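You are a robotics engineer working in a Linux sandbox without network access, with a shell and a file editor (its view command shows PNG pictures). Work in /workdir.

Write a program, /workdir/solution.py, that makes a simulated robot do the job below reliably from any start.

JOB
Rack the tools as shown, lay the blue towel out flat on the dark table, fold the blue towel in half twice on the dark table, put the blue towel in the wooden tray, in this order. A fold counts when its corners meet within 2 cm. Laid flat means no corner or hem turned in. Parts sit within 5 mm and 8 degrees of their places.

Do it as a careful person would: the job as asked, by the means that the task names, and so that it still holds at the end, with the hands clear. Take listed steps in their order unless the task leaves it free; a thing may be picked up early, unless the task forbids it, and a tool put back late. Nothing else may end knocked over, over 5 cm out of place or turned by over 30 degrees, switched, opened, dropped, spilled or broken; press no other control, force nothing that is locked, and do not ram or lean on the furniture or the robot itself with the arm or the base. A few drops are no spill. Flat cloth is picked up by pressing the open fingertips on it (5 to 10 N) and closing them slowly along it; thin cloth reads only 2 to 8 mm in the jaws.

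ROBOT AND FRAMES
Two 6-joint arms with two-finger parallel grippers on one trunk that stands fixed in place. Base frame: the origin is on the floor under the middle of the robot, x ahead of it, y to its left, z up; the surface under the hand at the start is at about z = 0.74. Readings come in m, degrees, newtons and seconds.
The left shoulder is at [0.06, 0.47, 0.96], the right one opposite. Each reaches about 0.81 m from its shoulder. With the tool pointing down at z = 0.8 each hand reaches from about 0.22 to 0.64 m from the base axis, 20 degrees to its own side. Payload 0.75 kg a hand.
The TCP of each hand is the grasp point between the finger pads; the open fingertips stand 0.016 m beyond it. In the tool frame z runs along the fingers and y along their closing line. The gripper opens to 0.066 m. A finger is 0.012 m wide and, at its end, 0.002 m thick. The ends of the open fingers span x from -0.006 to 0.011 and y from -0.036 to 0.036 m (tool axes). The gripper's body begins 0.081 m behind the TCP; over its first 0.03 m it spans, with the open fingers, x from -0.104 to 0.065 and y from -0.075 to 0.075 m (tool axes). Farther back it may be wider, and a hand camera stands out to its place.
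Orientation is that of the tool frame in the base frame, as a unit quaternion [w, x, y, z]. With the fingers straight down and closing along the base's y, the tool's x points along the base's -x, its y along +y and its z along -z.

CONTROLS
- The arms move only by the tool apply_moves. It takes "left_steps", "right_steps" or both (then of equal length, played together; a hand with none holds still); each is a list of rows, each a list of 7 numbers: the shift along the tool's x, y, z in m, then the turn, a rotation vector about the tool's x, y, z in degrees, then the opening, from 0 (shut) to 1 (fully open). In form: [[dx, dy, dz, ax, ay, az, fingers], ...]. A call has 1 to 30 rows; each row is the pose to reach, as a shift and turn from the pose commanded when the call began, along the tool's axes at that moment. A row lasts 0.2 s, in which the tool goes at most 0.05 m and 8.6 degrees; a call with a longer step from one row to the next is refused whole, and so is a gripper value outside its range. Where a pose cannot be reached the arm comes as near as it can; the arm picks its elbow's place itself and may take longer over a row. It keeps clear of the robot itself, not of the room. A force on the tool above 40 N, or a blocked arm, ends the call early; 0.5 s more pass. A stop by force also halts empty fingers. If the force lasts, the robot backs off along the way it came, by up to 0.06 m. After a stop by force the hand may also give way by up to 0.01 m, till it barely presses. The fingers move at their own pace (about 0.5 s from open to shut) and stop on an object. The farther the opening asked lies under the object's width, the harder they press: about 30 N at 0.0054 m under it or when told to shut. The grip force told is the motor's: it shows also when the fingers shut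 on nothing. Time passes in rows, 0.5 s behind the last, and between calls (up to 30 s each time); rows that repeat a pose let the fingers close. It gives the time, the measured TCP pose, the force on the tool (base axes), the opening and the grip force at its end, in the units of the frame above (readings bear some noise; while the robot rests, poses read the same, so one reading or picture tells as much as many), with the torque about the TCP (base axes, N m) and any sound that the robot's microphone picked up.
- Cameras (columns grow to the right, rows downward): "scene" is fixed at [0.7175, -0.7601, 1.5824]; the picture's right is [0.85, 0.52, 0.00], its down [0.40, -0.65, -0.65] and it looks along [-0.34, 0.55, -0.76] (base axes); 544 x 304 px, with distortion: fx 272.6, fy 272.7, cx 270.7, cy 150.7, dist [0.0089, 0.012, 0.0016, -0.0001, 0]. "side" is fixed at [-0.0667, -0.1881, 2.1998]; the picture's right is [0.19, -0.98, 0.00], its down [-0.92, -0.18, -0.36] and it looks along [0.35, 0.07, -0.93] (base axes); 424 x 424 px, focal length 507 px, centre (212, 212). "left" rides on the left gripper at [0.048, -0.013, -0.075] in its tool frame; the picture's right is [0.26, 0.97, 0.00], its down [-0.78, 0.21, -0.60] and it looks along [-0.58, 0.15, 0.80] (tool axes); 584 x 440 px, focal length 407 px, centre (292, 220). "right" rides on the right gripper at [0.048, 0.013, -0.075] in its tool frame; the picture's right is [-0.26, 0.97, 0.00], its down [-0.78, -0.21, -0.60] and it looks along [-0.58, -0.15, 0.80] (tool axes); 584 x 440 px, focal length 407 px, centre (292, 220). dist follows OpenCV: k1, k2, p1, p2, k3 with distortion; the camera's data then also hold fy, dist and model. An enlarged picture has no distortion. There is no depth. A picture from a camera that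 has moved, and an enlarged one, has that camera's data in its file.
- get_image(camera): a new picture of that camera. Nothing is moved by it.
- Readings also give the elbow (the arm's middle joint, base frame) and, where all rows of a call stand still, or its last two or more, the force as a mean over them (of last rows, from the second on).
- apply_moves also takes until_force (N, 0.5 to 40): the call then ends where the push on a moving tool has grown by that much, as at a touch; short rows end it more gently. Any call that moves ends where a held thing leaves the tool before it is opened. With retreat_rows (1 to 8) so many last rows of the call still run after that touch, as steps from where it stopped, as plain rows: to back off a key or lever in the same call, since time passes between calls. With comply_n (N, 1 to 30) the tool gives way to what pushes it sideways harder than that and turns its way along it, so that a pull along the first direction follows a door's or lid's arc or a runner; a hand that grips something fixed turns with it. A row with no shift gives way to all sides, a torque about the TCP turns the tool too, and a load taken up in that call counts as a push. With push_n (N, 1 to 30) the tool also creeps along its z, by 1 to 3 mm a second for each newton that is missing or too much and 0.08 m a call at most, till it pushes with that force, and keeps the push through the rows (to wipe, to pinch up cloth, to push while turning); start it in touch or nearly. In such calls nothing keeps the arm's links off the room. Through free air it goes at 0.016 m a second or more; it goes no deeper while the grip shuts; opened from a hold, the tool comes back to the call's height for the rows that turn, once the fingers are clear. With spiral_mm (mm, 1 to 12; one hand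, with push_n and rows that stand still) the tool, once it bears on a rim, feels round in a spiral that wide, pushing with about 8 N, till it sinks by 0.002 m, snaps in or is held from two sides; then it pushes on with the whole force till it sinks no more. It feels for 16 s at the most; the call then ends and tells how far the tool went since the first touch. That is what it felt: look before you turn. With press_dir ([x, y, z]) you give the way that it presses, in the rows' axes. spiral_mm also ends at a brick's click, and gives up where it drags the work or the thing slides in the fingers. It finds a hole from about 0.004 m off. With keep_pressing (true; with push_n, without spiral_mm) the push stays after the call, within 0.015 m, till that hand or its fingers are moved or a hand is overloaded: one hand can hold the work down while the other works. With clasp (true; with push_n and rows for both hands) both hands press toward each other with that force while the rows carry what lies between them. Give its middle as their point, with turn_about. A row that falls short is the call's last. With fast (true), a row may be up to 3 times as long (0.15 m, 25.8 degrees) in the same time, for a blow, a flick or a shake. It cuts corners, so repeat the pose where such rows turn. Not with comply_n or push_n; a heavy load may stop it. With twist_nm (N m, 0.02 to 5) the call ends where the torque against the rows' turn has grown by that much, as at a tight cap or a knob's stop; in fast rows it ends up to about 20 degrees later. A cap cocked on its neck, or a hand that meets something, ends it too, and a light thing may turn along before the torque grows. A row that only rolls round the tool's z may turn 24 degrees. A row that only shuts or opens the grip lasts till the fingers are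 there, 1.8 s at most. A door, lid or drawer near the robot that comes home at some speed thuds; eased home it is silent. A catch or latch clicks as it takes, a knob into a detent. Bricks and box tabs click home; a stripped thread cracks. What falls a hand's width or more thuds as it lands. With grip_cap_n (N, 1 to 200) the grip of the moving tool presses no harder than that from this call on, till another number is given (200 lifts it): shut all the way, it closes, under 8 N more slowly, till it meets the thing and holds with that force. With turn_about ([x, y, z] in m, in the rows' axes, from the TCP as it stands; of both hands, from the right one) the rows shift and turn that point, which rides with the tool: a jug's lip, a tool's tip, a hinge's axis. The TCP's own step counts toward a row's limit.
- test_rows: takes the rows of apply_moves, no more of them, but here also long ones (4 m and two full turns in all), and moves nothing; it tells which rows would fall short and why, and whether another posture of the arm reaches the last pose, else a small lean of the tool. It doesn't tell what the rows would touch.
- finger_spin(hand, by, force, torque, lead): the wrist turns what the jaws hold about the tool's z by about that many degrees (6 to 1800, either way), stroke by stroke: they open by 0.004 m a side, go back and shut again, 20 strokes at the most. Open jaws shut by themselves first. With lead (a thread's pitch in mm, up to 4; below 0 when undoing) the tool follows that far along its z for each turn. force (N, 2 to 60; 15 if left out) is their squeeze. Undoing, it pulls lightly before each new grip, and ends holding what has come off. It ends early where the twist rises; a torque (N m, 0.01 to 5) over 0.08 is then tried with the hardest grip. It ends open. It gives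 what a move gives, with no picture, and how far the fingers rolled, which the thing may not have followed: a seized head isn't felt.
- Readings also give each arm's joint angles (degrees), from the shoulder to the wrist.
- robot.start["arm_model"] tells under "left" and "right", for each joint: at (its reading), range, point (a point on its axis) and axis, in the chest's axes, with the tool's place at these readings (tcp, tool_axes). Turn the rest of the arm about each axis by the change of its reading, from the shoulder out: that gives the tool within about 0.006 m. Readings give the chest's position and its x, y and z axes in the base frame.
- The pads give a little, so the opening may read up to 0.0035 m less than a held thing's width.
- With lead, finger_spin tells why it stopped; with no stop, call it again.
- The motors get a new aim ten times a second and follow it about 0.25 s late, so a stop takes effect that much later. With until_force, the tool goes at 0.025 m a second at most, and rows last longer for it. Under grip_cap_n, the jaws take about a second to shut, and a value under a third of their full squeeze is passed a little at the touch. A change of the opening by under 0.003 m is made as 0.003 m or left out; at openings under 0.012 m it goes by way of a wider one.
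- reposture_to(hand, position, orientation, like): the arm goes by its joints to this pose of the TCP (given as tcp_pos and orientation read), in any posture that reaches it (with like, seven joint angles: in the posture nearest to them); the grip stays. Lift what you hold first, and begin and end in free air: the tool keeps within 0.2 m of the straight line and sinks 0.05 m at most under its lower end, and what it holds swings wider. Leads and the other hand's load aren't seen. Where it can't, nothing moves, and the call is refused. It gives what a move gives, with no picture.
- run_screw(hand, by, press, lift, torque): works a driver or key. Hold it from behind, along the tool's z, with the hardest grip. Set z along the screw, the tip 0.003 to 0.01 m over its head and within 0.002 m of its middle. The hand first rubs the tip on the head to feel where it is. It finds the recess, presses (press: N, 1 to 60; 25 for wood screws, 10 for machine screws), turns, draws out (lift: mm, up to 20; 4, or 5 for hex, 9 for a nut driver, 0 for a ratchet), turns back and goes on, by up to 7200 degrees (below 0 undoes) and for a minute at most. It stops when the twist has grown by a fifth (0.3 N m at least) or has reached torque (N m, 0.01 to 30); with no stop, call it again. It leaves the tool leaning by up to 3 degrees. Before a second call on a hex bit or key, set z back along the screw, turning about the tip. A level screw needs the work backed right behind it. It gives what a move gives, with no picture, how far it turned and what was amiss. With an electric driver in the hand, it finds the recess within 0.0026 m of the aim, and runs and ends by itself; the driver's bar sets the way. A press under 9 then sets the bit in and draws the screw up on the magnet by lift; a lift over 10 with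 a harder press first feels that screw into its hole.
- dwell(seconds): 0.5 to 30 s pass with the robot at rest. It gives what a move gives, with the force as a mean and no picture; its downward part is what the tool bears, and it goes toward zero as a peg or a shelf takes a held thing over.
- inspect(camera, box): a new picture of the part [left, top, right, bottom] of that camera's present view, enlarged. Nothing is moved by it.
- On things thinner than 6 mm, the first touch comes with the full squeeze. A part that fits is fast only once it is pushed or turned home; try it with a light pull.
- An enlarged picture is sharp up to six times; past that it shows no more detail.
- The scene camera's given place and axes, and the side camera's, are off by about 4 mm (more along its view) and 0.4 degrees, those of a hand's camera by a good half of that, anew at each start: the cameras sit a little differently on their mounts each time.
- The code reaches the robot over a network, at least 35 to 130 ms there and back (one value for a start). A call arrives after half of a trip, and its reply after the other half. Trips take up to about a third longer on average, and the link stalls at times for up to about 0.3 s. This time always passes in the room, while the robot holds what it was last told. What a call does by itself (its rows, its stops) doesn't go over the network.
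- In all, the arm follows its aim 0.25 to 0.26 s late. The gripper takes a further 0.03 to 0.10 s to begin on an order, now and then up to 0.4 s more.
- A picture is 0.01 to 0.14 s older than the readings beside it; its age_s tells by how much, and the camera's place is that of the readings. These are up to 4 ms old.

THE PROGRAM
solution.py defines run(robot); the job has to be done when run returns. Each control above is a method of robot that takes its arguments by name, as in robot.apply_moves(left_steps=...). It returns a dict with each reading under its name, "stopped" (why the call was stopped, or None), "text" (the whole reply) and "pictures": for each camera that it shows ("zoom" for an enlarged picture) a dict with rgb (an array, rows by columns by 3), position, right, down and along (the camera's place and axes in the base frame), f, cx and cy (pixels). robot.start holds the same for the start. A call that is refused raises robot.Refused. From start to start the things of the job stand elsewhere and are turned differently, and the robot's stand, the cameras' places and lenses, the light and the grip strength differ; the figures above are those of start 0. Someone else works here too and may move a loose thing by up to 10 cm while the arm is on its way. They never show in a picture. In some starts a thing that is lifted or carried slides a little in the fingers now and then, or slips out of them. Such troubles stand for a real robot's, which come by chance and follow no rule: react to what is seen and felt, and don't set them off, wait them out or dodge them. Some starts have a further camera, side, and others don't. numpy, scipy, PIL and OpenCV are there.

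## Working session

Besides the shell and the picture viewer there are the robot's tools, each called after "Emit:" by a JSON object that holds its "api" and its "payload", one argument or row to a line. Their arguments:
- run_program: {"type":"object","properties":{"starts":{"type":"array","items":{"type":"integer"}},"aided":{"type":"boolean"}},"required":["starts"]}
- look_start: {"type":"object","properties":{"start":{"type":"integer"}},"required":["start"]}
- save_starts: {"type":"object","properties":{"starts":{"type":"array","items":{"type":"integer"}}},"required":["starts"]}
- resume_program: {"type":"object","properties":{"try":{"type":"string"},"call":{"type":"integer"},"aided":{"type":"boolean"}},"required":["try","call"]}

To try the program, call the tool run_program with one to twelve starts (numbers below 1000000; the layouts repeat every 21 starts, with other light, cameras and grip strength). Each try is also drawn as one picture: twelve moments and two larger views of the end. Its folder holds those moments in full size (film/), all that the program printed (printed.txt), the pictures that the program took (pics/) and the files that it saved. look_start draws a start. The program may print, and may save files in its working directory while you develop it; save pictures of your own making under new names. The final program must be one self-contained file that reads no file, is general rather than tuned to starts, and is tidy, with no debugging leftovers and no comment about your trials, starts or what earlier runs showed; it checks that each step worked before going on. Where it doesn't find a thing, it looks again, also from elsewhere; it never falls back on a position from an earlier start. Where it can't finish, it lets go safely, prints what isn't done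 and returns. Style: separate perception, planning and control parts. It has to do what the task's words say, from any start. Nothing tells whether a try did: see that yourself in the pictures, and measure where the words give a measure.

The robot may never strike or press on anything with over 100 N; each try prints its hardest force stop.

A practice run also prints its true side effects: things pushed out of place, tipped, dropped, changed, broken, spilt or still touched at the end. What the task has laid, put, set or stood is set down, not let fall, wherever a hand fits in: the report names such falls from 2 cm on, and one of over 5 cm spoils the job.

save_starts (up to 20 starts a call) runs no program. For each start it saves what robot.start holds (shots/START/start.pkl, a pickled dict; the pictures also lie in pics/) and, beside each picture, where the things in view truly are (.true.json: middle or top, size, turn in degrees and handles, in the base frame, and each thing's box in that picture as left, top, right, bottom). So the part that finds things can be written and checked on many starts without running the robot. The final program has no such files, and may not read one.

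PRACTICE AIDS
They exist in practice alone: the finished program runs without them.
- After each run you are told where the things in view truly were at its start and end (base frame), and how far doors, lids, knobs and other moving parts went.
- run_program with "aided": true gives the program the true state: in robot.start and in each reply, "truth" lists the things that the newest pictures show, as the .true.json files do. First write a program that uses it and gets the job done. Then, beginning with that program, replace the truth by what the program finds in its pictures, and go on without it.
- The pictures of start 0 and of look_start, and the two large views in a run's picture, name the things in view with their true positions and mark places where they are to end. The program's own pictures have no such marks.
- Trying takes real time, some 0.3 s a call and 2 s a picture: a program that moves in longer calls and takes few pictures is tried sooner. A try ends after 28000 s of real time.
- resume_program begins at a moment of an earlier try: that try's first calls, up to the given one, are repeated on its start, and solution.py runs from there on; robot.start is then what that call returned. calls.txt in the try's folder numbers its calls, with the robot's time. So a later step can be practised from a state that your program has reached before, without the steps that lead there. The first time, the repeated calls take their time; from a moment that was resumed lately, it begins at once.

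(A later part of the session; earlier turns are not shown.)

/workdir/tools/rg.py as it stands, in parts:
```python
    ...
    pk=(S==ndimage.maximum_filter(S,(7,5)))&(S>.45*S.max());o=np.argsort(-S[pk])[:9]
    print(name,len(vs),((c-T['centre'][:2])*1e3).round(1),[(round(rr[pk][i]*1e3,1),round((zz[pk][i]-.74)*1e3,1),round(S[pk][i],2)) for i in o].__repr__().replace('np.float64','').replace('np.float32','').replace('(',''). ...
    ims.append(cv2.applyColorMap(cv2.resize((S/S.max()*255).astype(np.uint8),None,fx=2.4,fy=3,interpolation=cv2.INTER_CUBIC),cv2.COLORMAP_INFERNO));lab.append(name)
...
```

View /workdir/view/a.png

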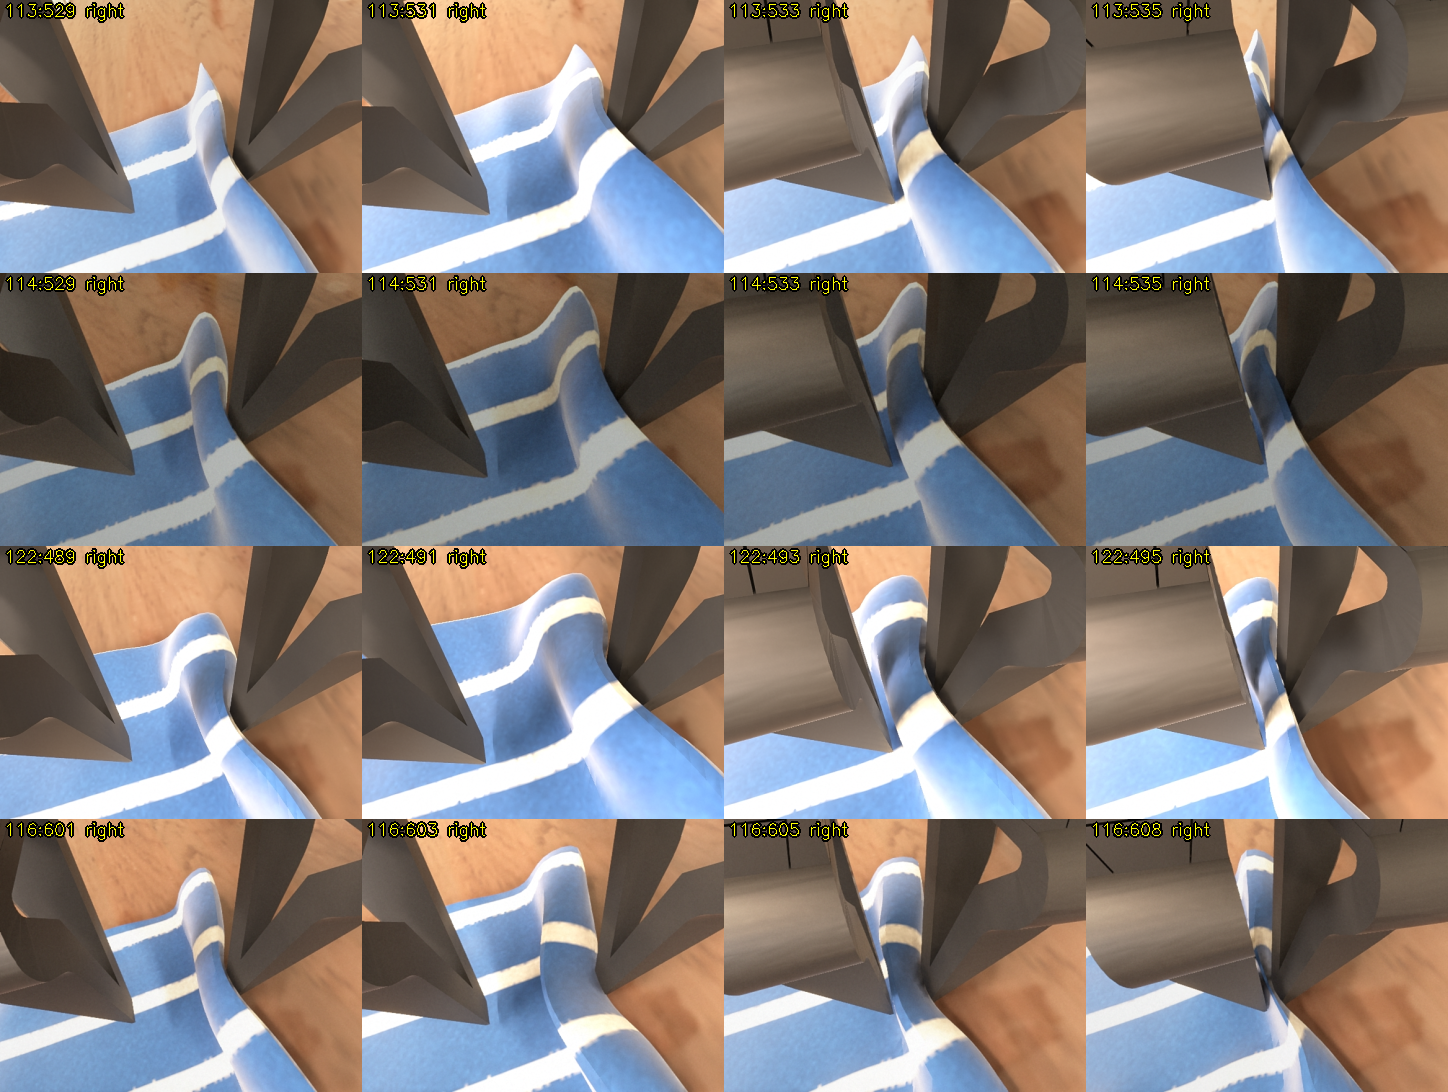

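```bash
cd /workdir; cat src/q_rack.py; awk '/RACK.*muddler/{p=1} /RACK.*spoon/{p=0} p' runs/070_start117/o.txt | sed 's/np.float64//g' | cut -c1-200 | head -30;  awk '/RACK.*jigger/{p=1} /RACK.*muddler/{p=0} p' runs/070_start118/o.txt | sed 's/np.float64//g' | cut -c1-200 | head -40
```

```text
# ======================================================================================
# Control: racking the tools
# ======================================================================================

# Shifts from a seat's estimated place at which a part is tried, one after the other.
SEAT_SEARCH = 0.0025 * direction(np.arange(6) * 144.0)


class Hold:
    """A part in a hand. Its pose in the tool frame follows the changes that the hand's pictures show."""

    def __init__(self, name, move, held, origin, view):
        self.name, self.hand, self.spin, self.held, self.origin = name, move.hand, move.spin, held, origin
        self.shape, self.pivot = SHAPES[name], PARTS[name].pivot
        self.seen = align_held(self.shape, held, self.pivot, view, 0.0015)

    def update(self, view):
        before = self.seen.pose
        unmoved = fit_of(self.shape, within(view.tool, before), [view])
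        starts = [(0.0, 0.001)] + [(drop, 0.003) for drop in (0.0, 0.007, 0.014, 0.021) if unmoved < 0.75 * self.seen.fit]
        found = max((align_held(self.shape, Pose(before.p - drop * view.tool.R[2], before.R), self.pivot, view, slide) for drop, slide in starts),
                    key=lambda found: found.fit)
        self.log = '%.2f %.2f %.2f' % (self.seen.fit, unmoved, found.fit)  #DEV
        if found.fit > max(unmoved + 0.12, 0.7 * self.seen.fit):
            R = found.pose.R @ before.R.T
            self.held, self.seen = within(Pose(found.pose.p - R @ before.p, R), self.held), found


class Racking:
    """Brings the parts to their seats one by one."""

    def __init__(self, body, things):
        self.body, self.arms, self.planners = body, body.arms, body.planners
        self.things, self.poses = things, things.poses
        self.racked = []
        self.rests = {}
        self.hold = self.watch_box = None

    def note_rests(self):
        """Each hand is to wait where it is now while the other one works."""
        self.rests = {hand: arm.command for hand, arm in self.arms.items()}

    def check_grip(self, hand, name):
        if not 0.55 * PARTS[name].width < self.arms[hand].width < PARTS[name].width + 0.006:
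            raise Slip

    def hover(self, hand, tool, opening):
        self.body.travel({hand: self.body.models[hand].inverse(tool)}, hold=2, grips={hand: opening}, gap=0.02,
                         opening=max(opening, self.arms[hand].width))

    def rise(self, hand, height):
        """Go plumb up, as far as the joints allow of this height."""
        arm = self.arms[hand]
        ease = arm.model.ease(arm.model.straight(arm.joints, raised(arm.pose, height)))
        self.body.steer({hand: raised(arm.pose, height * np.cumprod(ease[1:] > min(ease[0], 0.0) - 1.0).mean())})

    def sight(self, name, view, shift):
        """Note the standing thing's place afresh from this view."""
        found = align_standing(SHAPES[name], self.poses[name], [view], shift)
        note('sight', name, round(found.fit, 2), (found.pose.p - self.poses[name].p) * 1e3)  #DEV
        if found.fit < LEAST_FIT[name]:
            raise Slip
        self.things.put(name, found.pose)

    def look_past(self, hold, update=True):
        """A view from the hand, with its part marked as blocking it; first see how that lies in the fingers now."""
        self.check_grip(hold.hand, hold.name)
        view = self.body.look(hold.hand)
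        if update and PARTS[hold.name].free_axis == 2:
            was = hold.held  #DEV
            hold.update(view)
            now = hold.held; note('held', hold.log, *(() if now is was else (((now.p + now.R @ hold.pivot - was.p - was.R @ hold.pivot) * 1e3).round(1), to_rotvec(now.R @ was.R.T).round(1), told(self.body, hold.name, within(view.tool, now)))))  #DEV
        self.planners[hold.hand].load = load_of(hold.name, hold.held)
        view.hide(outline_of(hold.shape, within(view.tool, hold.held)), 3)
        return view

    def pick(self, name, move):
        """Take the part from where it stands, and lift it."""
        hand, part, arm = move.hand, PARTS[name], self.arms[move.hand]

        def grasp():
            return tool_for(name, self.poses[name], move.held, move.spin)

        self.hover(hand, raised(grasp(), HOVER + 0.01), opening_for(name, PICK_SPARE))
        self.sight(name, self.body.look(hand), 0.004)
        entry = TIP_LENGTH - (move.held.p + move.held.R @ part.pivot)[2] + SHAPES[name].height - part.pivot[2] + 0.002
        self.body.steer({hand: raised(grasp(), entry + 0.016)})
        self.sight(name, self.body.look(hand), 0.002)
        self.body.home_in(hand, raised(grasp(), entry), (arm.width - part.width) / 4)
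        if self.body.sink(hand, grasp(), 4.5)[0] > 0.004:
            self.rise(hand, HOVER)
            raise Slip
        self.body.set_grips({hand: part.width + 0.002}, grip_cap_n=NO_CAP)
        self.body.set_grips({hand: 0.0})
        self.check_grip(hand, name)
        held = relative(arm.pose, self.poses[name])
        hold = self.hold = Hold(name, move, Pose(held.p - [0.0, (held.p + held.R @ part.pivot)[1], 0.0], held.R), self.poses[name], self.body.look(hand))
        note('gripped %.4f fit %.2f' % (arm.width, hold.seen.fit), ((hold.seen.pose.p + hold.seen.pose.R @ part.pivot - hold.held.p - hold.held.R @ part.pivot) * 1e3).round(1), told(self.body, name, within(arm.pose, hold.held)))  #DEV
        self.things.forget(name)
        if name == "spoon":
            self.body.room.solids.setdefault("spoon rest", [Solid(hold.origin.p, TABLE_Z + REST_TOP, (0.05, 0.016), bearing(hold.origin.R[:, 0]))])
        self.rise(hand, HOVER)
        self.look_past(hold)

    def move_stand(self, pose):
        """Note a new place of the stand, with what is in it."""
        before = self.poses["stand"]
        for name in ["stand"] + self.racked:
            self.things.put(name, within(pose, relative(before, self.poses[name])))

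    def follow_stand(self, view):
        """Note the stand's place afresh if the view shows it clearly. Returns False if it is plainly not there."""
        for name in self.racked:
            view.hide(outline_of(SHAPES[name], self.poses[name]), 3)
        shown = view.sees(outline_of(SHAPES["stand"], self.poses["stand"])).sum()
        found = align_standing(SHAPES["stand"], self.poses["stand"], [view], 0.0012)
        note('stand %.2f %d' % (found.fit, shown), ((found.pose.p - self.poses['stand'].p) * 1e3).round(1), told(self.body, 'stand', found.pose))  #DEV
        if found.fit > 0.6 and shown > 15:
            self.move_stand(found.pose)
        return found.fit > 0.3 or shown < 60

    def find_stand(self):
        """Look for the stand round its last place."""
        group = {name: self.poses[name] for name in ["stand"] + self.racked}
        for name in self.racked:
            self.things.forget(name)
        found = self.things.relocate("stand", group["stand"].p, 0.16 * bool(self.racked)) and self.poses["stand"]
        self.poses.update(group)
        self.move_stand(found or group["stand"])

    def side_view(self, name):
        """An enlarged view of the part's seat from the idle hand; None if that cannot see it."""
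        hand, rim = OTHER[self.hold.hand], raised(seat_of(name, self.poses), PARTS[name].depth).p
        if self.watch_box is None:
            view = self.things.view_of(rim, 0.26, 55.0, hands=[hand], subject=below(name) + ("stand",))
            if view is None:
                return None
            self.watch_box = view.box_round(rim + 0.01 * UP, 0.06)
        view = self.body.look(hand, self.watch_box)
        for other in set(self.racked) - set(below(name)):
            if length((self.poses[other].p - view.pose.p)[:2]) < length((rim - view.pose.p)[:2]):
                view.hide(outline_of(SHAPES[other], self.poses[other]), 3)
        return view

    def back_off(self, hold, on_rim):
        """Lift a part that does not go in. Returns whether it was seen how far off it stood, and its hold put right by that."""
        name, arm, part = hold.name, self.arms[hold.hand], PARTS[hold.name]
        tool, touching = arm.pose, on_rim and part.free_axis == 2 and self.side_view(name)
        seat = seat_of(name, self.poses)
        self.rise(hold.hand, seat.p[2] + part.depth + 0.033 - within(tool, hold.held).p[2])
        self.look_past(hold)
        if not touching:
            return False
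        clear = self.side_view(name)
        clear.hide(outline_of(hold.shape, within(arm.pose, hold.held)), 6)
        support = align_end(SHAPES[part.support], self.poses[part.support], clear, top=True)
        skew = seat_of(name, {part.support: support.pose}).p - seat.p
        expected = within(tool, hold.held)
        hide_edges_of(touching, clear)
        foot = align_end(hold.shape, Pose(at_height(expected.p + skew, seat.p[2] + part.depth), expected.R), touching, top=False)
        note('SIDE %.2f %.2f' % (support.fit, foot.fit), 'skew', (skew * 1e3).round(1), 'off', ((foot.pose.p - skew - seat.p) * 1e3).round(1), 'was', ((expected.p - seat.p) * 1e3).round(1))  #DEV
        if min(support.fit, foot.fit) < 0.28:
            return False
        hold.held = relative(tool, Pose(foot.pose.p - skew, expected.R))
        return True

    def insert(self, hold):
        """Bring the held part over its seat, and down into it. Returns whether it has gone home."""
        name, hand, part = hold.name, hold.hand, PARTS[hold.name]

        def home(shift=(0.0, 0.0)):
            seat = seat_of(name, self.poses)
            return tool_for(name, Pose(seat.p + at_height(shift, 0.0), seat.R), hold.held, spin)

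        for _ in range(3):
            spin = placing_spin(self.planners[hand], name, seat_of(name, self.poses), hold.held)[0]
            self.hover(hand, raised(home(), part.depth + 0.033), 0.0)
            if self.follow_stand(self.look_past(hold)):
                break
            self.find_stand()
        self.body.steer({hand: raised(home(), part.depth + 0.018)})
        self.follow_stand(self.look_past(hold, update=False))
        seen, self.watch_box = True, None
        for count, shift in enumerate(SEAT_SEARCH):
            shift = shift * (0.3 if seen else 1.0) * (count > seen)
            self.body.home_in(hand, raised(home(shift), part.depth), 0.0008)
            self.check_grip(hand, name)
            self.body.look(hand); note('above', offset(self.body, name))  #DEV
            left, click = self.body.sink(hand, home(shift), 4.0 + 3.0 * count * part.clicks + 2.0 * (part.free_axis != 2), 0.01)
            if part.clicks and not click and left < 0.6 * part.depth:
                left, click = self.body.sink(hand, home(shift), min(18.0 + 5.0 * count, 28.0), 0.008)
            self.body.look(hand); note('in %.1f' % (left * 1e3), click, offset(self.body, name))  #DEV
            if click or (not part.clicks and left < 0.45 * min(part.depth, 0.011)):
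                return True
            seen = self.back_off(hold, abs(left - part.depth) < 0.005)
        return False

    def put_back(self, hold):
        """Stand the held part where it was taken from."""
        tool = tool_for(hold.name, hold.origin, hold.held, hold.spin)
        self.stand_back(OTHER[hold.hand])
        self.hover(hold.hand, raised(tool, HOVER), 0.0)
        self.body.steer({hold.hand: raised(tool, 0.008)})
        self.body.sink(hold.hand, tool, 3.0, 0.02)
        self.body.set_grips({hold.hand: PARTS[hold.name].width + 0.003}, 4)
        self.let_go(hold)
        self.things.put(hold.name, hold.origin)

    def free_hand(self):
        """If a part is still in the fingers, put it back."""
        if self.hold is not None and self.arms[self.hold.hand].width > 0.3 * PARTS[self.hold.name].width:
            self.put_back(self.hold)
        elif self.hold is not None:
            self.planners[self.hold.hand].load, self.hold = np.zeros((0, 4)), None

    def stand_back(self, hand):
        if np.abs(self.arms[hand].command - self.rests[hand]).max() > 2.0:
            self.body.travel({hand: self.rests[hand]})

    def let_go(self, hold):
        self.planners[hold.hand].load, self.hold = np.zeros((0, 4)), None
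        self.body.set_grips({hold.hand: opening_for(hold.name, 0.005)})
        self.rise(hold.hand, HOVER + 0.01)

    def is_seated(self, name, hand):
        """Whether the part shows at its seat, from where the hand is or else from a better place."""
        self.things.put(name, seat_of(name, self.poses))
        self.racked.append(name)
        for pitch in (None, 10.0, 25.0)[PARTS[name].free_axis != 2:]:
            view = self.body.look(hand) if pitch is None else self.things.view_of(self.poses[name].p, 0.24, pitch)
            if view is None:
                continue
            shown = Slice(SHAPES[name], TABLE_Z + STAND_TOP - self.poses[name].p[2], 1.0)
            found = align_standing(shown, self.poses[name], [view], 0.002)
            if pitch is not None:
                self.follow_stand(view)
            off = found.pose.p - seat_of(name, self.poses).p
            note('check %.2f' % found.fit, (off @ self.poses['stand'].R * 1e3).round(1), told(self.body, name, found.pose), 'SEAT', seated(self.body, name))  #DEV
            if found.fit > 0.8 * LEAST_FIT[name] and length(off) < 0.006:
                self.things.put(name, found.pose)
                return True
        self.racked.remove(name)
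        return False

    def try_move(self, name, move):
        """Whether the part is in its seat after this move."""
        note('== RACK', name, move.hand, move.spin, round(move.cost, 1), 'tilt %.0f' % np.degrees(np.arccos(-move.held.R[2, 2])))  #DEV
        try:
            self.stand_back(OTHER[move.hand])
            self.pick(name, move)
            if self.insert(self.hold):
                self.let_go(self.hold)
                return self.is_seated(name, move.hand)
        except (Slip, Trouble):
            note('SLIP', traceback.format_exc().split('\n')[-5].strip(), self.arms[move.hand].width, self.body.robot.truth.get(NAMES[name]))  #DEV
            if self.hold is None and self.arms[move.hand].grip == 0:
                self.body.set_grips({move.hand: MAX_OPENING})
                self.rise(move.hand, HOVER)
        self.free_hand()
        return False

    def rack(self, name):
        """Bring the part to its seat."""
        for _ in range(5):
            if name not in self.poses and self.things.search([name], []):
                raise Trouble("the %s is not found" % name)
            move = plan_move(self.planners, name, self.poses[name], seat_of(name, self.poses))
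            if move and self.try_move(name, move):
                return
            self.things.relocate(name, self.poses[name].p if name in self.poses else self.arms[move.hand].pose.p)
        raise Trouble("the %s cannot be brought to its place" % name)

[257 295s] == RACK muddler left 0.0 2.5 tilt 42
[260 303s] sight muddler 0.49 [-1.3584 -0.9672  0.    ]
[260 303s] SLIP ~~~~~~~~~~^^^^^^^^^^^^^^^^^^^^^^^^^^^^^^^^^^^ 0.0433 {'name': 'walnut muddler', 'centre': [0.54, 0.244, 0.816], 'size': [0.03, 0.03, 0.152], 'yaw': 4.0, 'tilt': 0, 'foot_top_z': [0.74,
[264 310s] seek muddler ((0.83), array([0.535 , 0.2478, 0.74  ]))
[264 310s] == RACK muddler left 0.0 2.5 tilt 42
[266 315s] sight muddler 0.53 [-2.2466 -0.421   0.    ]
[268 316s] sight muddler 0.46 [-0.775   0.0302  0.    ]
[268 316s] SLIP ~~~~~~~~~~^^^^^^^^^^^^^^^^^^^^^^^^^^^^^^^^^^^ 0.0429 {'name': 'walnut muddler', 'centre': [0.54, 0.244, 0.816], 'size': [0.03, 0.03, 0.152], 'yaw': 4.0, 'tilt': 0, 'foot_top_z': [0.74,
[272 322s] seek muddler ((0.84), array([0.5347, 0.248 , 0.74  ]))
[272 322s] == RACK muddler left 0.0 2.5 tilt 42
[274 328s] sight muddler 0.48 [-1.8161 -0.5901  0.    ]
[274 328s] SLIP ~~~~~~~~~~^^^^^^^^^^^^^^^^^^^^^^^^^^^^^^^^^^^ 0.0429 {'name': 'walnut muddler', 'centre': [0.54, 0.244, 0.816], 'size': [0.03, 0.03, 0.152], 'yaw': 4.0, 'tilt': 0, 'foot_top_z': [0.74,
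[278 334s] seek muddler ((0.84), array([0.5351, 0.2482, 0.74  ]))
[278 334s] == RACK muddler left 0.0 2.5 tilt 42
[280 339s] sight muddler 0.5 [-2.3615 -0.5989  0.    ]
[282 341s] sight muddler 0.48 [-1.0876 -0.3235  0.    ]
[282 341s] SLIP ~~~~~~~~~~^^^^^^^^^^^^^^^^^^^^^^^^^^^^^^^^^^^ 0.0429 {'name': 'walnut muddler', 'centre': [0.54, 0.244, 0.816], 'size': [0.03, 0.03, 0.152], 'yaw': 4.0, 'tilt': 0, 'foot_top_z': [0.74,
[286 347s] seek muddler ((0.81), array([0.535 , 0.2482, 0.74  ]))
[286 347s] == RACK muddler left 0.0 2.5 tilt 42
[288 352s] sight muddler 0.5 [-2.1717 -0.7394  0.    ]
[290 354s] sight muddler 0.49 [-1.3832 -0.1485  0.    ]
[290 354s] SLIP ~~~~~~~~~~^^^^^^^^^^^^^^^^^^^^^^^^^^^^^^^^^^^ 0.0429 {'name': 'walnut muddler', 'centre': [0.54, 0.244, 0.816], 'size': [0.03, 0.03, 0.152], 'yaw': 4.0, 'tilt': 0, 'foot_top_z': [0.74,
[294 360s] seek muddler ((0.79), array([0.5351, 0.2479, 0.74  ]))
[294 360s] TROUBLE the muddler cannot be brought to its place ['_run_code', '<module>', 'run', 'main', 'rack']
[294 360s] FAIL muddler the muddler cannot be brought to its place
[155 188s] == RACK jigger left 0.0 11.4 tilt 54
[156 191s]    ! {'left hand out of reach, approached as far as the arm can': "row 9 (row 9: the arm can't take that pose from this posture; short by 0.032 m and 5.0 degrees)"}
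[157 191s] sight jigger 0.0 [-0.0006  0.0002  0.    ]
[157 191s] SLIP ~~~~~~~~~~^^^^^^^^^^^^^^^^^^^^^^^^^^^^^^^^^^^ 0.0612 {'name': 'copper jigger', 'centre': [0.409, 0.472, 0.776], 'size': [0.044, 0.044, 0.073], 'yaw': 153.0, 'tilt': 0, 'foot_top_z': [0
[162 198s] seek jigger ((1.03), array([0.4084, 0.4676, 0.74  ]))
[162 198s] == RACK jigger left 0.0 11.4 tilt 54
[164 202s] sight jigger 0.8 [0.8133 0.9635 0.    ]
[166 203s] sight jigger 1.09 [-0.7163 -0.5751  0.    ]
[167 204s]   miss [ 0.8 -0.6  0.3] [ 0.2 -0.2  0.2] F [-2.  0.  3.] 
[168 206s]   miss [ 0.4  0.1 -0. ] [0.2 0.2 0.1] F [-3. -1.  3.] 
[169 206s]   miss [ 0.8  0.6 10.8] [-0.1 -0.2 -0.1] F [-1. -0.  3.] push 0
[170 207s]   miss [0.4 0.4 5.6] [-0.2  0.1  0.2] F [-1.  1.  3.] push 0
[171 208s]   miss [-0.3  0.  -0.3] [-0.2  0.1  0.1] F [-3. -0.  3.] push 0
[174 211s] gripped 0.0411 fit 0.40 [-1.6  0.   0.6] est-true [-3.5 -1.8 -0.5] tilt 0.0/3
[176 213s] held 0.40 0.36 0.38
[178 218s] held 0.40 0.49 0.97 [ 0.2 -0.  -1.3] [0. 1. 0.] est-true [-10.4  -9.1  -2.3] tilt 2.2/2
[178 218s] stand 0.00 0 [-0.  0.  0.] est-true [-3.8 -6.9  0.5] tilt 0.0/0
[180 219s] stand 0.00 0 [-0.  0.  0.] est-true [-3.8 -6.9  0.5] tilt 0.0/0
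[181 220s]   miss [ 1.3 -0.9  2. ] [-0.3 -0.1 -0.1] F [ 1. -1.  0.] 
[182 221s]   miss [-0.3  0.4  0.3] [-0.2  0.1 -0.1] F [ 1. -3.  1.] 
[183 221s] above [1.4 5.6] foot 0.779 tilt 1
[184 222s]   miss [ 0.6 -0.  21.9] [ 0.2  0.1 -0. ] F [-6.  8.  0.] push 0
[185 224s]    ! {'stopped': 'stopped in row 2 (left hand): the held thing left the tool; the commanded pose is now the measured one'}
[185 224s]   miss [-0.1  0.2 17.1] [ 0.1 -0.1 -0.1] F [-1.  2.  0.] push 0
[186 224s] in 17.1 False [-15.4  18.4] foot 0.772 tilt 2
[187 226s] SLIP ~~~~~~~~~~~~~~~^^^^^^^^^^^^^^^^^^^^^^ 0.0 {'name': 'copper jigger', 'centre': [0.606, 0.133, 0.808], 'size': [0.044, 0.044, 0.073], 'yaw': 110.0, 'tilt': 0, 'foot_top_z': [0.772, 0.845
[192 233s] seek jigger ((0.36), array([0.6932, 0.0956, 0.74  ]))
[192 233s] seek jigger ((0.36), array([0.6933, 0.0956, 0.74  ]))
[194 238s] seek jigger ((0.23), array([0.6028, 0.2983, 0.74  ]))
[194 238s] seek jigger ((0.36), array([0.6933, 0.0956, 0.74  ]))
[196 242s] seek jigger ((0.14), array([0.4693, 0.5712, 0.74  ]))
[196 242s] seek jigger ((0.36), array([0.6933, 0.0956, 0.74  ]))
[198 246s] seek jigger ((0.65), array([0.6783, 0.0213, 0.74  ]))
[202 254s] seek jigger ((0.09), array([0.6936, 0.0928, 0.74  ]))
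[202 254s] seek jigger ((0.2), array([0.6226, 0.1815, 0.74  ]))
[204 259s] seek jigger ((0.28), array([0.6391, 0.281 , 0.74  ]))
[204 259s] seek jigger ((0.2), array([0.6226, 0.1815, 0.74  ]))
[206 263s] seek jigger ((0.14), array([0.4691, 0.5715, 0.74  ]))
[206 263s] seek jigger ((0.2), array([0.6226, 0.1815, 0.74  ]))
[208 267s] seek jigger ((0.68), array([0.6787, 0.0209, 0.74  ]))
```

```bash
cd /workdir; cat src/i_rack_plan.py; sed -n 1,274p src/e_towel_sight.py
```

```text
# ======================================================================================
# Planning: taking and placing the tools
# ======================================================================================

# How a part is held: its pivot (own frame) lies on the tool's z, so far beyond the TCP, the first choice being the safer.
# It may turn about the free axis.
# It ends on its support, with its origin so high over that one's, after going down by the depth from where it first fits in.
Part = namedtuple("Part", "pivot beyond width free_axis support height depth clicks")
PARTS = {  # in the leaflet's order
    "shaker": Part((0.0, 0.0, 0.093), (-0.004, 0.004), 0.060, 2, "stand", HOLE_FLOOR, STAND_TOP - HOLE_FLOOR, False),
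    "strainer": Part((0.0, 0.0, 0.0425), (0.009,), 0.031, 2, "shaker", 0.090, 0.008, True),
    "cap": Part((0.0, 0.0, 0.0135), (0.009,), 0.035, 2, "strainer", 0.0345, 0.0135, True),
    "jigger": Part((0.0, 0.0, 0.069), (0.0, 0.011), 0.043, 2, "stand", HOLE_FLOOR, STAND_TOP - HOLE_FLOOR, False),
    "muddler": Part((0.0, 0.0, 0.137), (0.0,), 0.025, 2, "stand", HOLE_FLOOR, STAND_TOP - HOLE_FLOOR, False),
    "spoon": Part((0.004, 0.0, SHAFT_Z), (0.011,), SHAFT_WIDTH, 0, "stand", FORK_SADDLE - REST_TOP, FORK_TOP - FORK_SADDLE, False),
}
STACK = ("stand", "shaker", "strainer", "cap")
HOVER = 0.045
PICK_SPARE = 0.009  # between each open finger and the part
IMPOSSIBLE = 1000.0  # a cost

Move = namedtuple("Move", "hand held spin cost")


def seat_of(name, poses):
    """Where the part is to end, given where its support is."""
    part = PARTS[name]
    support = poses[part.support]
    place = HOLES[name][:2] if name in HOLES else (0.0, FORK_Y if name == "spoon" else 0.0)
    return within(support, Pose(at_height(place, part.height), np.eye(3)))


def opening_for(name, spare):
    return min(PARTS[name].width + 2 * spare, MAX_OPENING)


def tool_for(name, pose, held, spin):
    """The tool pose at which the part, held so, has this pose but for the spin about its free axis."""
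    part = PARTS[name]
    R = pose.R @ turn(part.free_axis, spin) @ held.R.T
    return Pose(pose.p + pose.R @ part.pivot - R @ (held.p + held.R @ part.pivot), R)


def load_of(name, held):
    """Balls in the tool frame that cover the held part."""
    shape = SHAPES[name]
    if PARTS[name].free_axis == 2:
        balls = np.array([(0.0, 0.0, z, shape.radius_at(z) + 0.003) for z in np.linspace(0.008, shape.height - 0.008, 6)])
    else:
        balls = np.array([(x, 0.0, SHAFT_Z, 0.012) for x in np.linspace(-0.085, 0.085, 9)])
    return np.column_stack([held.p + balls[:, :3] @ held.R.T, balls[:, 3]])


def ways_to_hold(name):
    """Poses that the part may have in the tool frame, each with a cost."""
    part = PARTS[name]
    for (rank, beyond), tilt, flip in product(enumerate(part.beyond), np.arange(-24.0, 55.0, 6.0), (0.0,) if part.free_axis == 2 else (0.0, 180.0)):
        R = attitude(flip, tilt).T
        yield Pose(beyond * UP - R @ part.pivot, R), abs(tilt) / 20 + 2.0 * rank


def best_spin(planner, name, pose, held, spare):
    """The spin at which the hand has most room and ease at the pose and over it, and its cost."""
    spins = np.arange(-180.0, 180.0, 7.5) if PARTS[name].free_axis == 2 else np.arange(-15.0, 16.0, 3.0)
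    tools = tool_for(name, pose, held, spins)
    heights = np.linspace(0.0, HOVER + 0.005, 3)[:, None, None]
    q, ease = planner.usable(Pose(tools.p + heights * UP, np.broadcast_to(tools.R, (3,) + tools.R.shape)))
    gap = planner.clearance(q, opening_for(name, spare), below(name), touch_table=True, other=False, loaded=False).min(0)
    ease, bend = ease.min(0), planner.model.bend(q).min(0)
    cost = (np.maximum(0.018 - gap, 0.0) / 0.008) ** 2 + (np.maximum(50.0 - bend, 0.0) / 15) ** 2
    cost += 0.15 * np.maximum(12.0 - ease, 0.0) + np.abs(q[0, :, 5]) / 200 + (spins / 10) ** 2 * (PARTS[name].free_axis != 2)
    lack = np.maximum(1000.0 * (0.002 - gap), -ease)
    cost += np.where(lack > 0.0, IMPOSSIBLE * (1.0 + lack), 0.0)
    return spins[np.argmin(cost)], cost.min()


def below(name):
    """The part and what it is stacked on: the hand comes close to these by design."""
    return STACK[1:STACK.index(name) + 1] if name in STACK else (name,)


def placing_spin(planner, name, seat, held):
    return best_spin(planner, name, seat, held, 0.005)


def plan_move(planners, name, start, seat):
    """The best way for one hand to bring the part from its start to the seat; None if there is none."""
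    moves = []
    for (hand, planner), (held, cost) in product(planners.items(), ways_to_hold(name)):
        placing = placing_spin(planner, name, seat, held)[1]
        if placing < IMPOSSIBLE:
            spin, picking = best_spin(planner, name, start, held, PICK_SPARE)
            moves.append(Move(hand, held, spin, cost + placing + picking))
    return min((move for move in moves if move.cost < IMPOSSIBLE), key=lambda move: move.cost, default=None)


# ======================================================================================
# Perception: the towel
# ======================================================================================

TOWEL_LONG, TOWEL_SHORT = 0.365, 0.265
TOWEL_DIAGONAL = float(np.hypot(TOWEL_LONG, TOWEL_SHORT))
FLAT_SIZE = np.array([0.379, 0.279])  # of the flat towel's outline in a map
FOLDED_SIZES = {1: np.array([0.379, 0.143]), 2: np.array([0.191, 0.143])}  # likewise, after so many true folds
FOLDED_SPARE = {1: np.array([0.012, 0.018]), 2: np.array([0.015, 0.013])}  # by how much these may be exceeded
CLOTH_Z = TABLE_Z + 0.002
LEAST_STRIPE_GAP = 0.0442  # beside a sound pinch on the middle stripe
ROUGH = 2.0  # the flaw of a hem's end that is no true corner


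def disc(radius):
    return cv2.getStructuringElement(cv2.MORPH_ELLIPSE, (2 * int(round(radius)) + 1,) * 2)


def largest_part(mask):
    labels, count = ndimage.label(mask)
    return labels == 1 + np.argmax(np.bincount(labels.ravel())[1:]) if count else mask > 0


def warmth(view):
    """Logarithm of red over blue at each pixel."""
    rgb = cv2.GaussianBlur(view.rgb.astype(np.float32), (0, 0), 0.6) + 8.0
    return np.log(rgb[..., 0] / rgb[..., 2])


def blue_part(view):
    rgb = cv2.GaussianBlur(view.rgb.astype(np.float32), (0, 0), 1.0)
    blue = (warmth(view) < -0.1) & (rgb[..., 2] > rgb[..., 1]) & (rgb[..., 2] > 35)
    return cv2.morphologyEx(blue.astype(np.uint8), cv2.MORPH_OPEN, disc(1))


def cloth_part(view, distance):
    """Pixels of the towel where it lies about so far off against the table, and how white each pixel is (0 to 1)."""
    per_metre = view.K[0, 0] / distance
    blue, warm = blue_part(view), warmth(view)
    body = cv2.morphologyEx(blue, cv2.MORPH_CLOSE, disc(0.008 * per_metre))
    near = cv2.dilate(body, disc(0.010 * per_metre))
    stripes = (cv2.erode(body - blue, disc(1)) & view.clear) > 0
    ground = ((cv2.dilate(near, disc(0.015 * per_metre)) - near) & view.clear) > 0
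    if stripes.sum() < 20 or ground.sum() < 20:
        return body, np.zeros_like(warm)
    white = np.median(warm[stripes])
    pale = warm < (white + np.median(warm[ground])) / 2
    darkest = cv2.erode(cv2.GaussianBlur(warm, (0, 0), 1.0), disc(0.009 * per_metre))
    return (cv2.morphologyEx(body | (near & pale), cv2.MORPH_OPEN, disc(1)),
            np.clip((warm - darkest) / np.maximum(white - darkest, 0.08), 0.0, 1.0))


def way_to_stripe(views, place, way):
    """How far along the way from this place the nearest white stripe lies; None if none shows."""
    steps = np.arange(-0.05, 0.05, 0.0005)
    spots = at_height(place + steps[:, None, None] * way + np.linspace(-0.008, 0.012, 6)[:, None] * across(way), CLOTH_Z)
    view = max(views, key=lambda v: v.sees(spots).mean())
    profile = view.sample(warmth(view), view.project(spots)[0]).mean(1)
    ridge = ndimage.gaussian_filter1d(profile, 5.0) - ndimage.gaussian_filter1d(profile, 25.0)
    best = np.argmax(ridge * (np.abs(steps) < 0.021))
    return steps[best] if view.sees(spots[max(best - 20, 0):best + 20]).mean() > 0.9 and abs(steps[best]) < 0.02 else None


def stripe_gap(view):
    """How far apart the stripes lie either side of the shut fingers. They are drawn together if the pleat has rolled over."""
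    aside = np.arange(0.004, 0.042, 0.0005)
    side, ahead, out = np.meshgrid((-1.0, 1.0), (0.0075, 0.0135), aside, indexing="ij")
    spots = view.tool.p + (FINGERTIP + np.stack([ahead, side * out, 0.0 * out], -1)) @ view.tool.R.T
    profile = view.sample(warmth(view), view.project(spots)[0])
    narrow, wide = (ndimage.gaussian_filter1d(profile, sigma, mode="nearest") for sigma in (3.0, 14.0))
    return aside[np.argmax(narrow - wide, -1)].sum(0).min()


def way_to_edge(view, place, way, z):
    """How far along the way from this place the cloth ends; None if the view does not show that."""
    steps = np.arange(-0.02, 0.02, 0.0005)
    spots = at_height(place + steps[:, None, None] * way + np.linspace(-0.03, 0.03, 13)[:, None] * across(way), z)
    cloth = view.sample(cloth_part(view, length(view.pose.p - spots[0, 0]))[0].astype(np.float32), view.project(spots)[0])
    shown = view.sees(spots).all(0) & (cloth[0] > 0.5) & (cloth[-1] < 0.5)
    return steps[0] + 0.0005 * np.median(cloth[:, shown].sum(0)) if shown.sum() >= 3 else None


Tip = namedtuple("Tip", "place inward angle")
Corner = namedtuple("Corner", "place inward long_edge flaw")
Hem = namedtuple("Hem", "ends length")
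Rectangle = namedtuple("Rectangle", "centre axes size")


class TowelMap:
    """The towel's outline on the table, from one or more views."""

    def __init__(self, views, z=CLOTH_Z, chart=Chart((0.20, -0.90), (1.0, 0.55), 0.0015)):
        self.views, self.chart = views, chart
        votes, weights = np.zeros((2,) + chart.shape, np.float32)
        self.whiteness, best = np.zeros((2,) + chart.shape, np.float32)
        places = chart.places()
        for view in views:
            height = view.pose.p[2] - z
            weight = view.coverage(chart, z, 0.5) * (height ** 2 / (height ** 2 + length(places - view.pose.p[:2]) ** 2)) ** 4
            cloth, whiteness = cloth_part(view, 1.15 * height)
            votes += weight * view.flatten(cloth * 255, chart, z) / 255.0
            self.whiteness[weight > best] = view.flatten(whiteness, chart, z)[weight > best]
            best = np.maximum(best, weight)
            weights += weight
        self.seen = weights > 0
        self.mask = ndimage.binary_fill_holes(largest_part(votes > 0.55 * weights))
        self.area = self.mask.sum() * chart.step ** 2
        self.found = self.area > 0.001
        if self.found:
            contour = max(cv2.findContours(self.mask.astype(np.uint8), cv2.RETR_EXTERNAL, cv2.CHAIN_APPROX_NONE)[0], key=len)
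            self.outline = chart.place(contour[:, 0, ::-1])
            self.centre = places[self.mask].mean(0)

    def unseen_rim(self):
        """Places next to the outline that no view shows."""
        rim = cv2.dilate(self.mask.astype(np.uint8), disc(5)) > 0
        return self.chart.place(np.argwhere(rim & ~self.seen))

    def around(self, places, radius=0.03):
        """Within the radius of each place: the share of cloth, the way toward it and the share that is seen."""
        offsets = (np.argwhere(disc(8)) - 8) * radius / 8
        spots = np.asarray(places)[..., None, :] + offsets
        cloth = self.chart.sample(self.mask, spots)
        return cloth.mean(-1), unit(cloth @ offsets), self.chart.sample(self.seen, spots).mean(-1)

    def tips(self):
        """The pointed places of the outline that are in full view, sharpest first."""
        share, inward, seen = self.around(self.outline)
        share = ndimage.gaussian_filter1d(share, 1.5, mode="wrap")
        peaks = (share == ndimage.minimum_filter1d(share, int(0.04 / self.chart.step), mode="wrap")) & (share < 0.42) & (seen > 0.8)
        return sorted((Tip(self.outline[i], inward[i], 360.0 * share[i]) for i in np.flatnonzero(peaks)), key=lambda c: c.angle)

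    def tip_near(self, place, reach):
        return min((c for c in self.tips() if length(c.place - place) < reach), key=lambda c: length(c.place - place), default=None)

    def stripes_near(self, place):
        """The direction of the stripes on the cloth round this place."""
        chart = Chart.around(place, 0.045, 0.001)
        inside = cv2.erode((self.chart.sample(self.mask, chart.places()) > 0.9).astype(np.uint8), disc(3))
        total = 0j
        for view in self.views:
            shade = cv2.GaussianBlur(view.flatten(warmth(view), chart, CLOTH_Z), (0, 0), 1.0)
            slope = np.gradient(shade, axis=0) + 1j * np.gradient(shade, axis=1)
            total += (slope ** 2)[(inside & cv2.erode(view.coverage(chart).astype(np.uint8), disc(3))) > 0].sum()
        return across(direction(np.degrees(np.angle(total)) / 2))

    def corner(self, tip):
        """The tip as a corner of the towel. Its flaw is under 1 if it looks like a true one that lies flat."""
        first = np.argmin(length(self.outline - tip.place))
        middles, edges, crooked = [], [], []
        for step in (1, -1):
            run = self.outline[(first + step * np.arange(45)) % len(self.outline)]
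            run = run[np.abs(length(run - tip.place) - 0.029) < 0.021]
            if len(run) < 5:
                return Corner(tip.place, tip.inward, across(tip.inward), np.inf)
            middles.append(run.mean(0))
            edge = np.linalg.svd(run - middles[-1])[2][0]
            edges.append(edge * np.sign(edge @ (middles[-1] - tip.place)))
            crooked.append(np.std(run @ across(edge)))
        normals = across(np.array(edges))
        meeting = np.linalg.lstsq(normals, (normals * middles).sum(1), rcond=None)[0]
        stripes = self.stripes_near(tip.place + 0.035 * tip.inward)
        skew = np.abs(normals @ stripes)
        flaws = (abs(edges[0] @ edges[1]) / 0.3, skew.min() / 0.25, length(meeting - tip.place) / 0.008, max(crooked) / 0.0018)
        return Corner(meeting if flaws[2] < 1 else tip.place, unit(edges[0] + edges[1]), edges[np.argmin(skew)], max(flaws))

    def corners(self):
        return [self.corner(tip) for tip in self.tips()]

    def stripes_follow(self, start, end):
        """The share of this line on which the stripes run along it."""
        chart = Chart(np.minimum(start, end) - 0.04, np.maximum(start, end) + 0.04, 0.002)
        shade = ndimage.gaussian_filter(self.chart.sample(self.whiteness, chart.places()), 1.0)
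        slope = (np.gradient(shade, axis=0) + 1j * np.gradient(shade, axis=1)) / complex(*across(unit(end - start)))
        grain = ndimage.gaussian_filter(slope ** 2 * ndimage.binary_erosion(self.chart.sample(self.mask, chart.places()) > 0.5, disc(2)), 5.0)
        return np.mean(chart.sample(np.cos(np.angle(grain)) * (grain != 0), np.linspace(start, end, 20)) > 0.7)

    def rough_end(self, tip, way, inward):
        """A corner that stands for this crumpled tip, where a long edge ends that runs this way with the cloth inward of it."""
        along, depth = np.array([way, inward]) @ (self.outline - tip).T
        beside = depth[(np.abs(along + 0.022) < 0.006) & (np.abs(depth) < 0.05)]
        return Corner(tip + inward * (beside.min() - 0.004 if len(beside) else 0.0), unit(inward - way), -way, ROUGH)

    def hems_from_corners(self):
        """Long edges that lie uppermost all the way from a true corner to another tip."""
        hems = []
        for corner, end in permutations(self.corners(), 2):
            way, span = unit(end.place - corner.place), length(end.place - corner.place)
            if corner.flaw <= min(1.6, end.flaw) and 0.27 < span < TOWEL_LONG + 0.03 and corner.long_edge @ way > 0.9:
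                inward = across(way) * np.sign(across(way) @ corner.inward)
                if self.stripes_follow(corner.place + 0.035 * (inward + way), end.place + 0.025 * inward - 0.08 * way) > 0.6:
                    true = end.flaw < 1.3 and end.long_edge @ way < -0.9 and end.inward @ inward > 0
                    hems.append(Hem([corner, end if true else self.rough_end(end.place, way, inward)], span))
        return hems

    def hems_on_outline(self):
        """The stretches of the outline where a long edge lies open: a stripe runs along it at a set depth."""
        rim = ndimage.gaussian_filter1d(self.outline, 2.0, axis=0, mode="wrap")
        along = unit(np.roll(rim, -5, 0) - np.roll(rim, 5, 0))
        inward = across(along) * np.sign(self.chart.sample(self.mask, rim + 0.006 * across(along)).mean() - 0.5)
        depths = np.arange(0.001, 0.028, 0.001)
        white = self.chart.sample(self.whiteness, rim[:, None] + depths[:, None] * inward[:, None]) > 0.5
        deepest = (white * depths).max(1)
        corners = [c for c in self.corners() if c.flaw < 1.3]
        hems = []
        for low, high in ((0.0015, 0.008), (0.0095, 0.018)):
            good = ndimage.median_filter((deepest > low) & (deepest < high), 25, mode="wrap")
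            order = np.roll(np.arange(len(rim)), -np.argmin(good))
            for (part,) in ndimage.find_objects(ndimage.label(good[order])[0]):
                run = order[part]
                if len(run) < 60:
                    continue
                ends = []
                for piece in (run[:24], run[:-25:-1]):
                    edge = unit(rim[piece[-1]] - rim[piece[6]])
                    rough = Corner(rim[piece[0]], unit(edge + unit(inward[piece[6:]].mean(0))), edge, ROUGH)
                    ends.append(next((c for c in corners if length(c.place - rough.place) < 0.035 and c.long_edge @ edge > 0.9), rough))
                line = np.concatenate([[ends[0].place], rim[run[20:-20:10]], [ends[1].place]])
                hems.append(Hem(ends, length(np.diff(line, axis=0)).sum()))
        return hems

    def gaps(self, places):
        """How far these places are from the outline."""
        return length(np.asarray(places)[..., None, :] - self.outline).min(-1)

    def misfit(self, size):
        """How far the outline is from being a rectangle of this size, the longer side first."""
        box = self.rectangle()
        return max(np.abs(box.size - size).max(), self.gaps(box.centre + (square_rim(21) * box.size) @ box.axes).max())

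    def share(self):
        """How much of the flat towel's area shows."""
        return self.area / FLAT_SIZE.prod()

    def unevenness(self):
        """Under 1 if the whole towel shows, with straight edges and four square corners."""
        return max((1.0 - self.share()) / 0.045, self.misfit(FLAT_SIZE) / 0.0155)

    def is_folded(self, times, leeway):
        """Whether the outline is that of the towel folded so many times with its corners on each other."""
        excess = self.rectangle().size - FOLDED_SIZES[times]
        return (excess < FOLDED_SPARE[times] + leeway).all() and self.misfit(FOLDED_SIZES[times]) < 0.023 + leeway

    def lies_in(self, box):
        return (np.abs((self.outline - box.centre) @ box.axes.T) < box.size / 2 + 0.004).all()

    def outer_corner(self, way):
        return self.outline[np.argmax(self.outline @ way)]

    def middle_line(self, place, way):
        """The middle of the cloth on the line through this place."""
        steps = np.arange(-0.25, 0.25, 0.001)
        line = place + steps[:, None] * way
        cloth = self.chart.sample(self.mask, line[:, None] + np.linspace(-0.015, 0.015, 7)[:, None] * across(way)).mean(1)
        return cloth @ line / cloth.sum()

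    def edge_from(self, place, way):
        """Where the cloth ends on the way from this place."""
        steps = np.arange(0.0005, 0.1, 0.001)
        return place + way * 0.001 * self.chart.sample(self.mask, place + steps[:, None] * way).sum()

    def middle_from_stripe(self, way):
        """How far along the way the towel's middle line lies from the stripe next to it."""
        found = [way_to_stripe(self.views, self.middle_line(self.centre + side * across(way), way), way) for side in np.linspace(-0.1, 0.1, 7)]
        return np.clip(-np.median([step for step in found if step is not None] or 0.0), -0.004, 0.004)

    def rectangle(self):
        """The smallest rectangle round the outline; its first axis is the longer one."""
        centre, size, angle = cv2.minAreaRect(self.outline.astype(np.float32))
        if size[0] < size[1]:
            size, angle = size[::-1], angle + 90.0
        return Rectangle(np.array(centre), turn(2, angle)[:2, :2].T, np.array(size))
```

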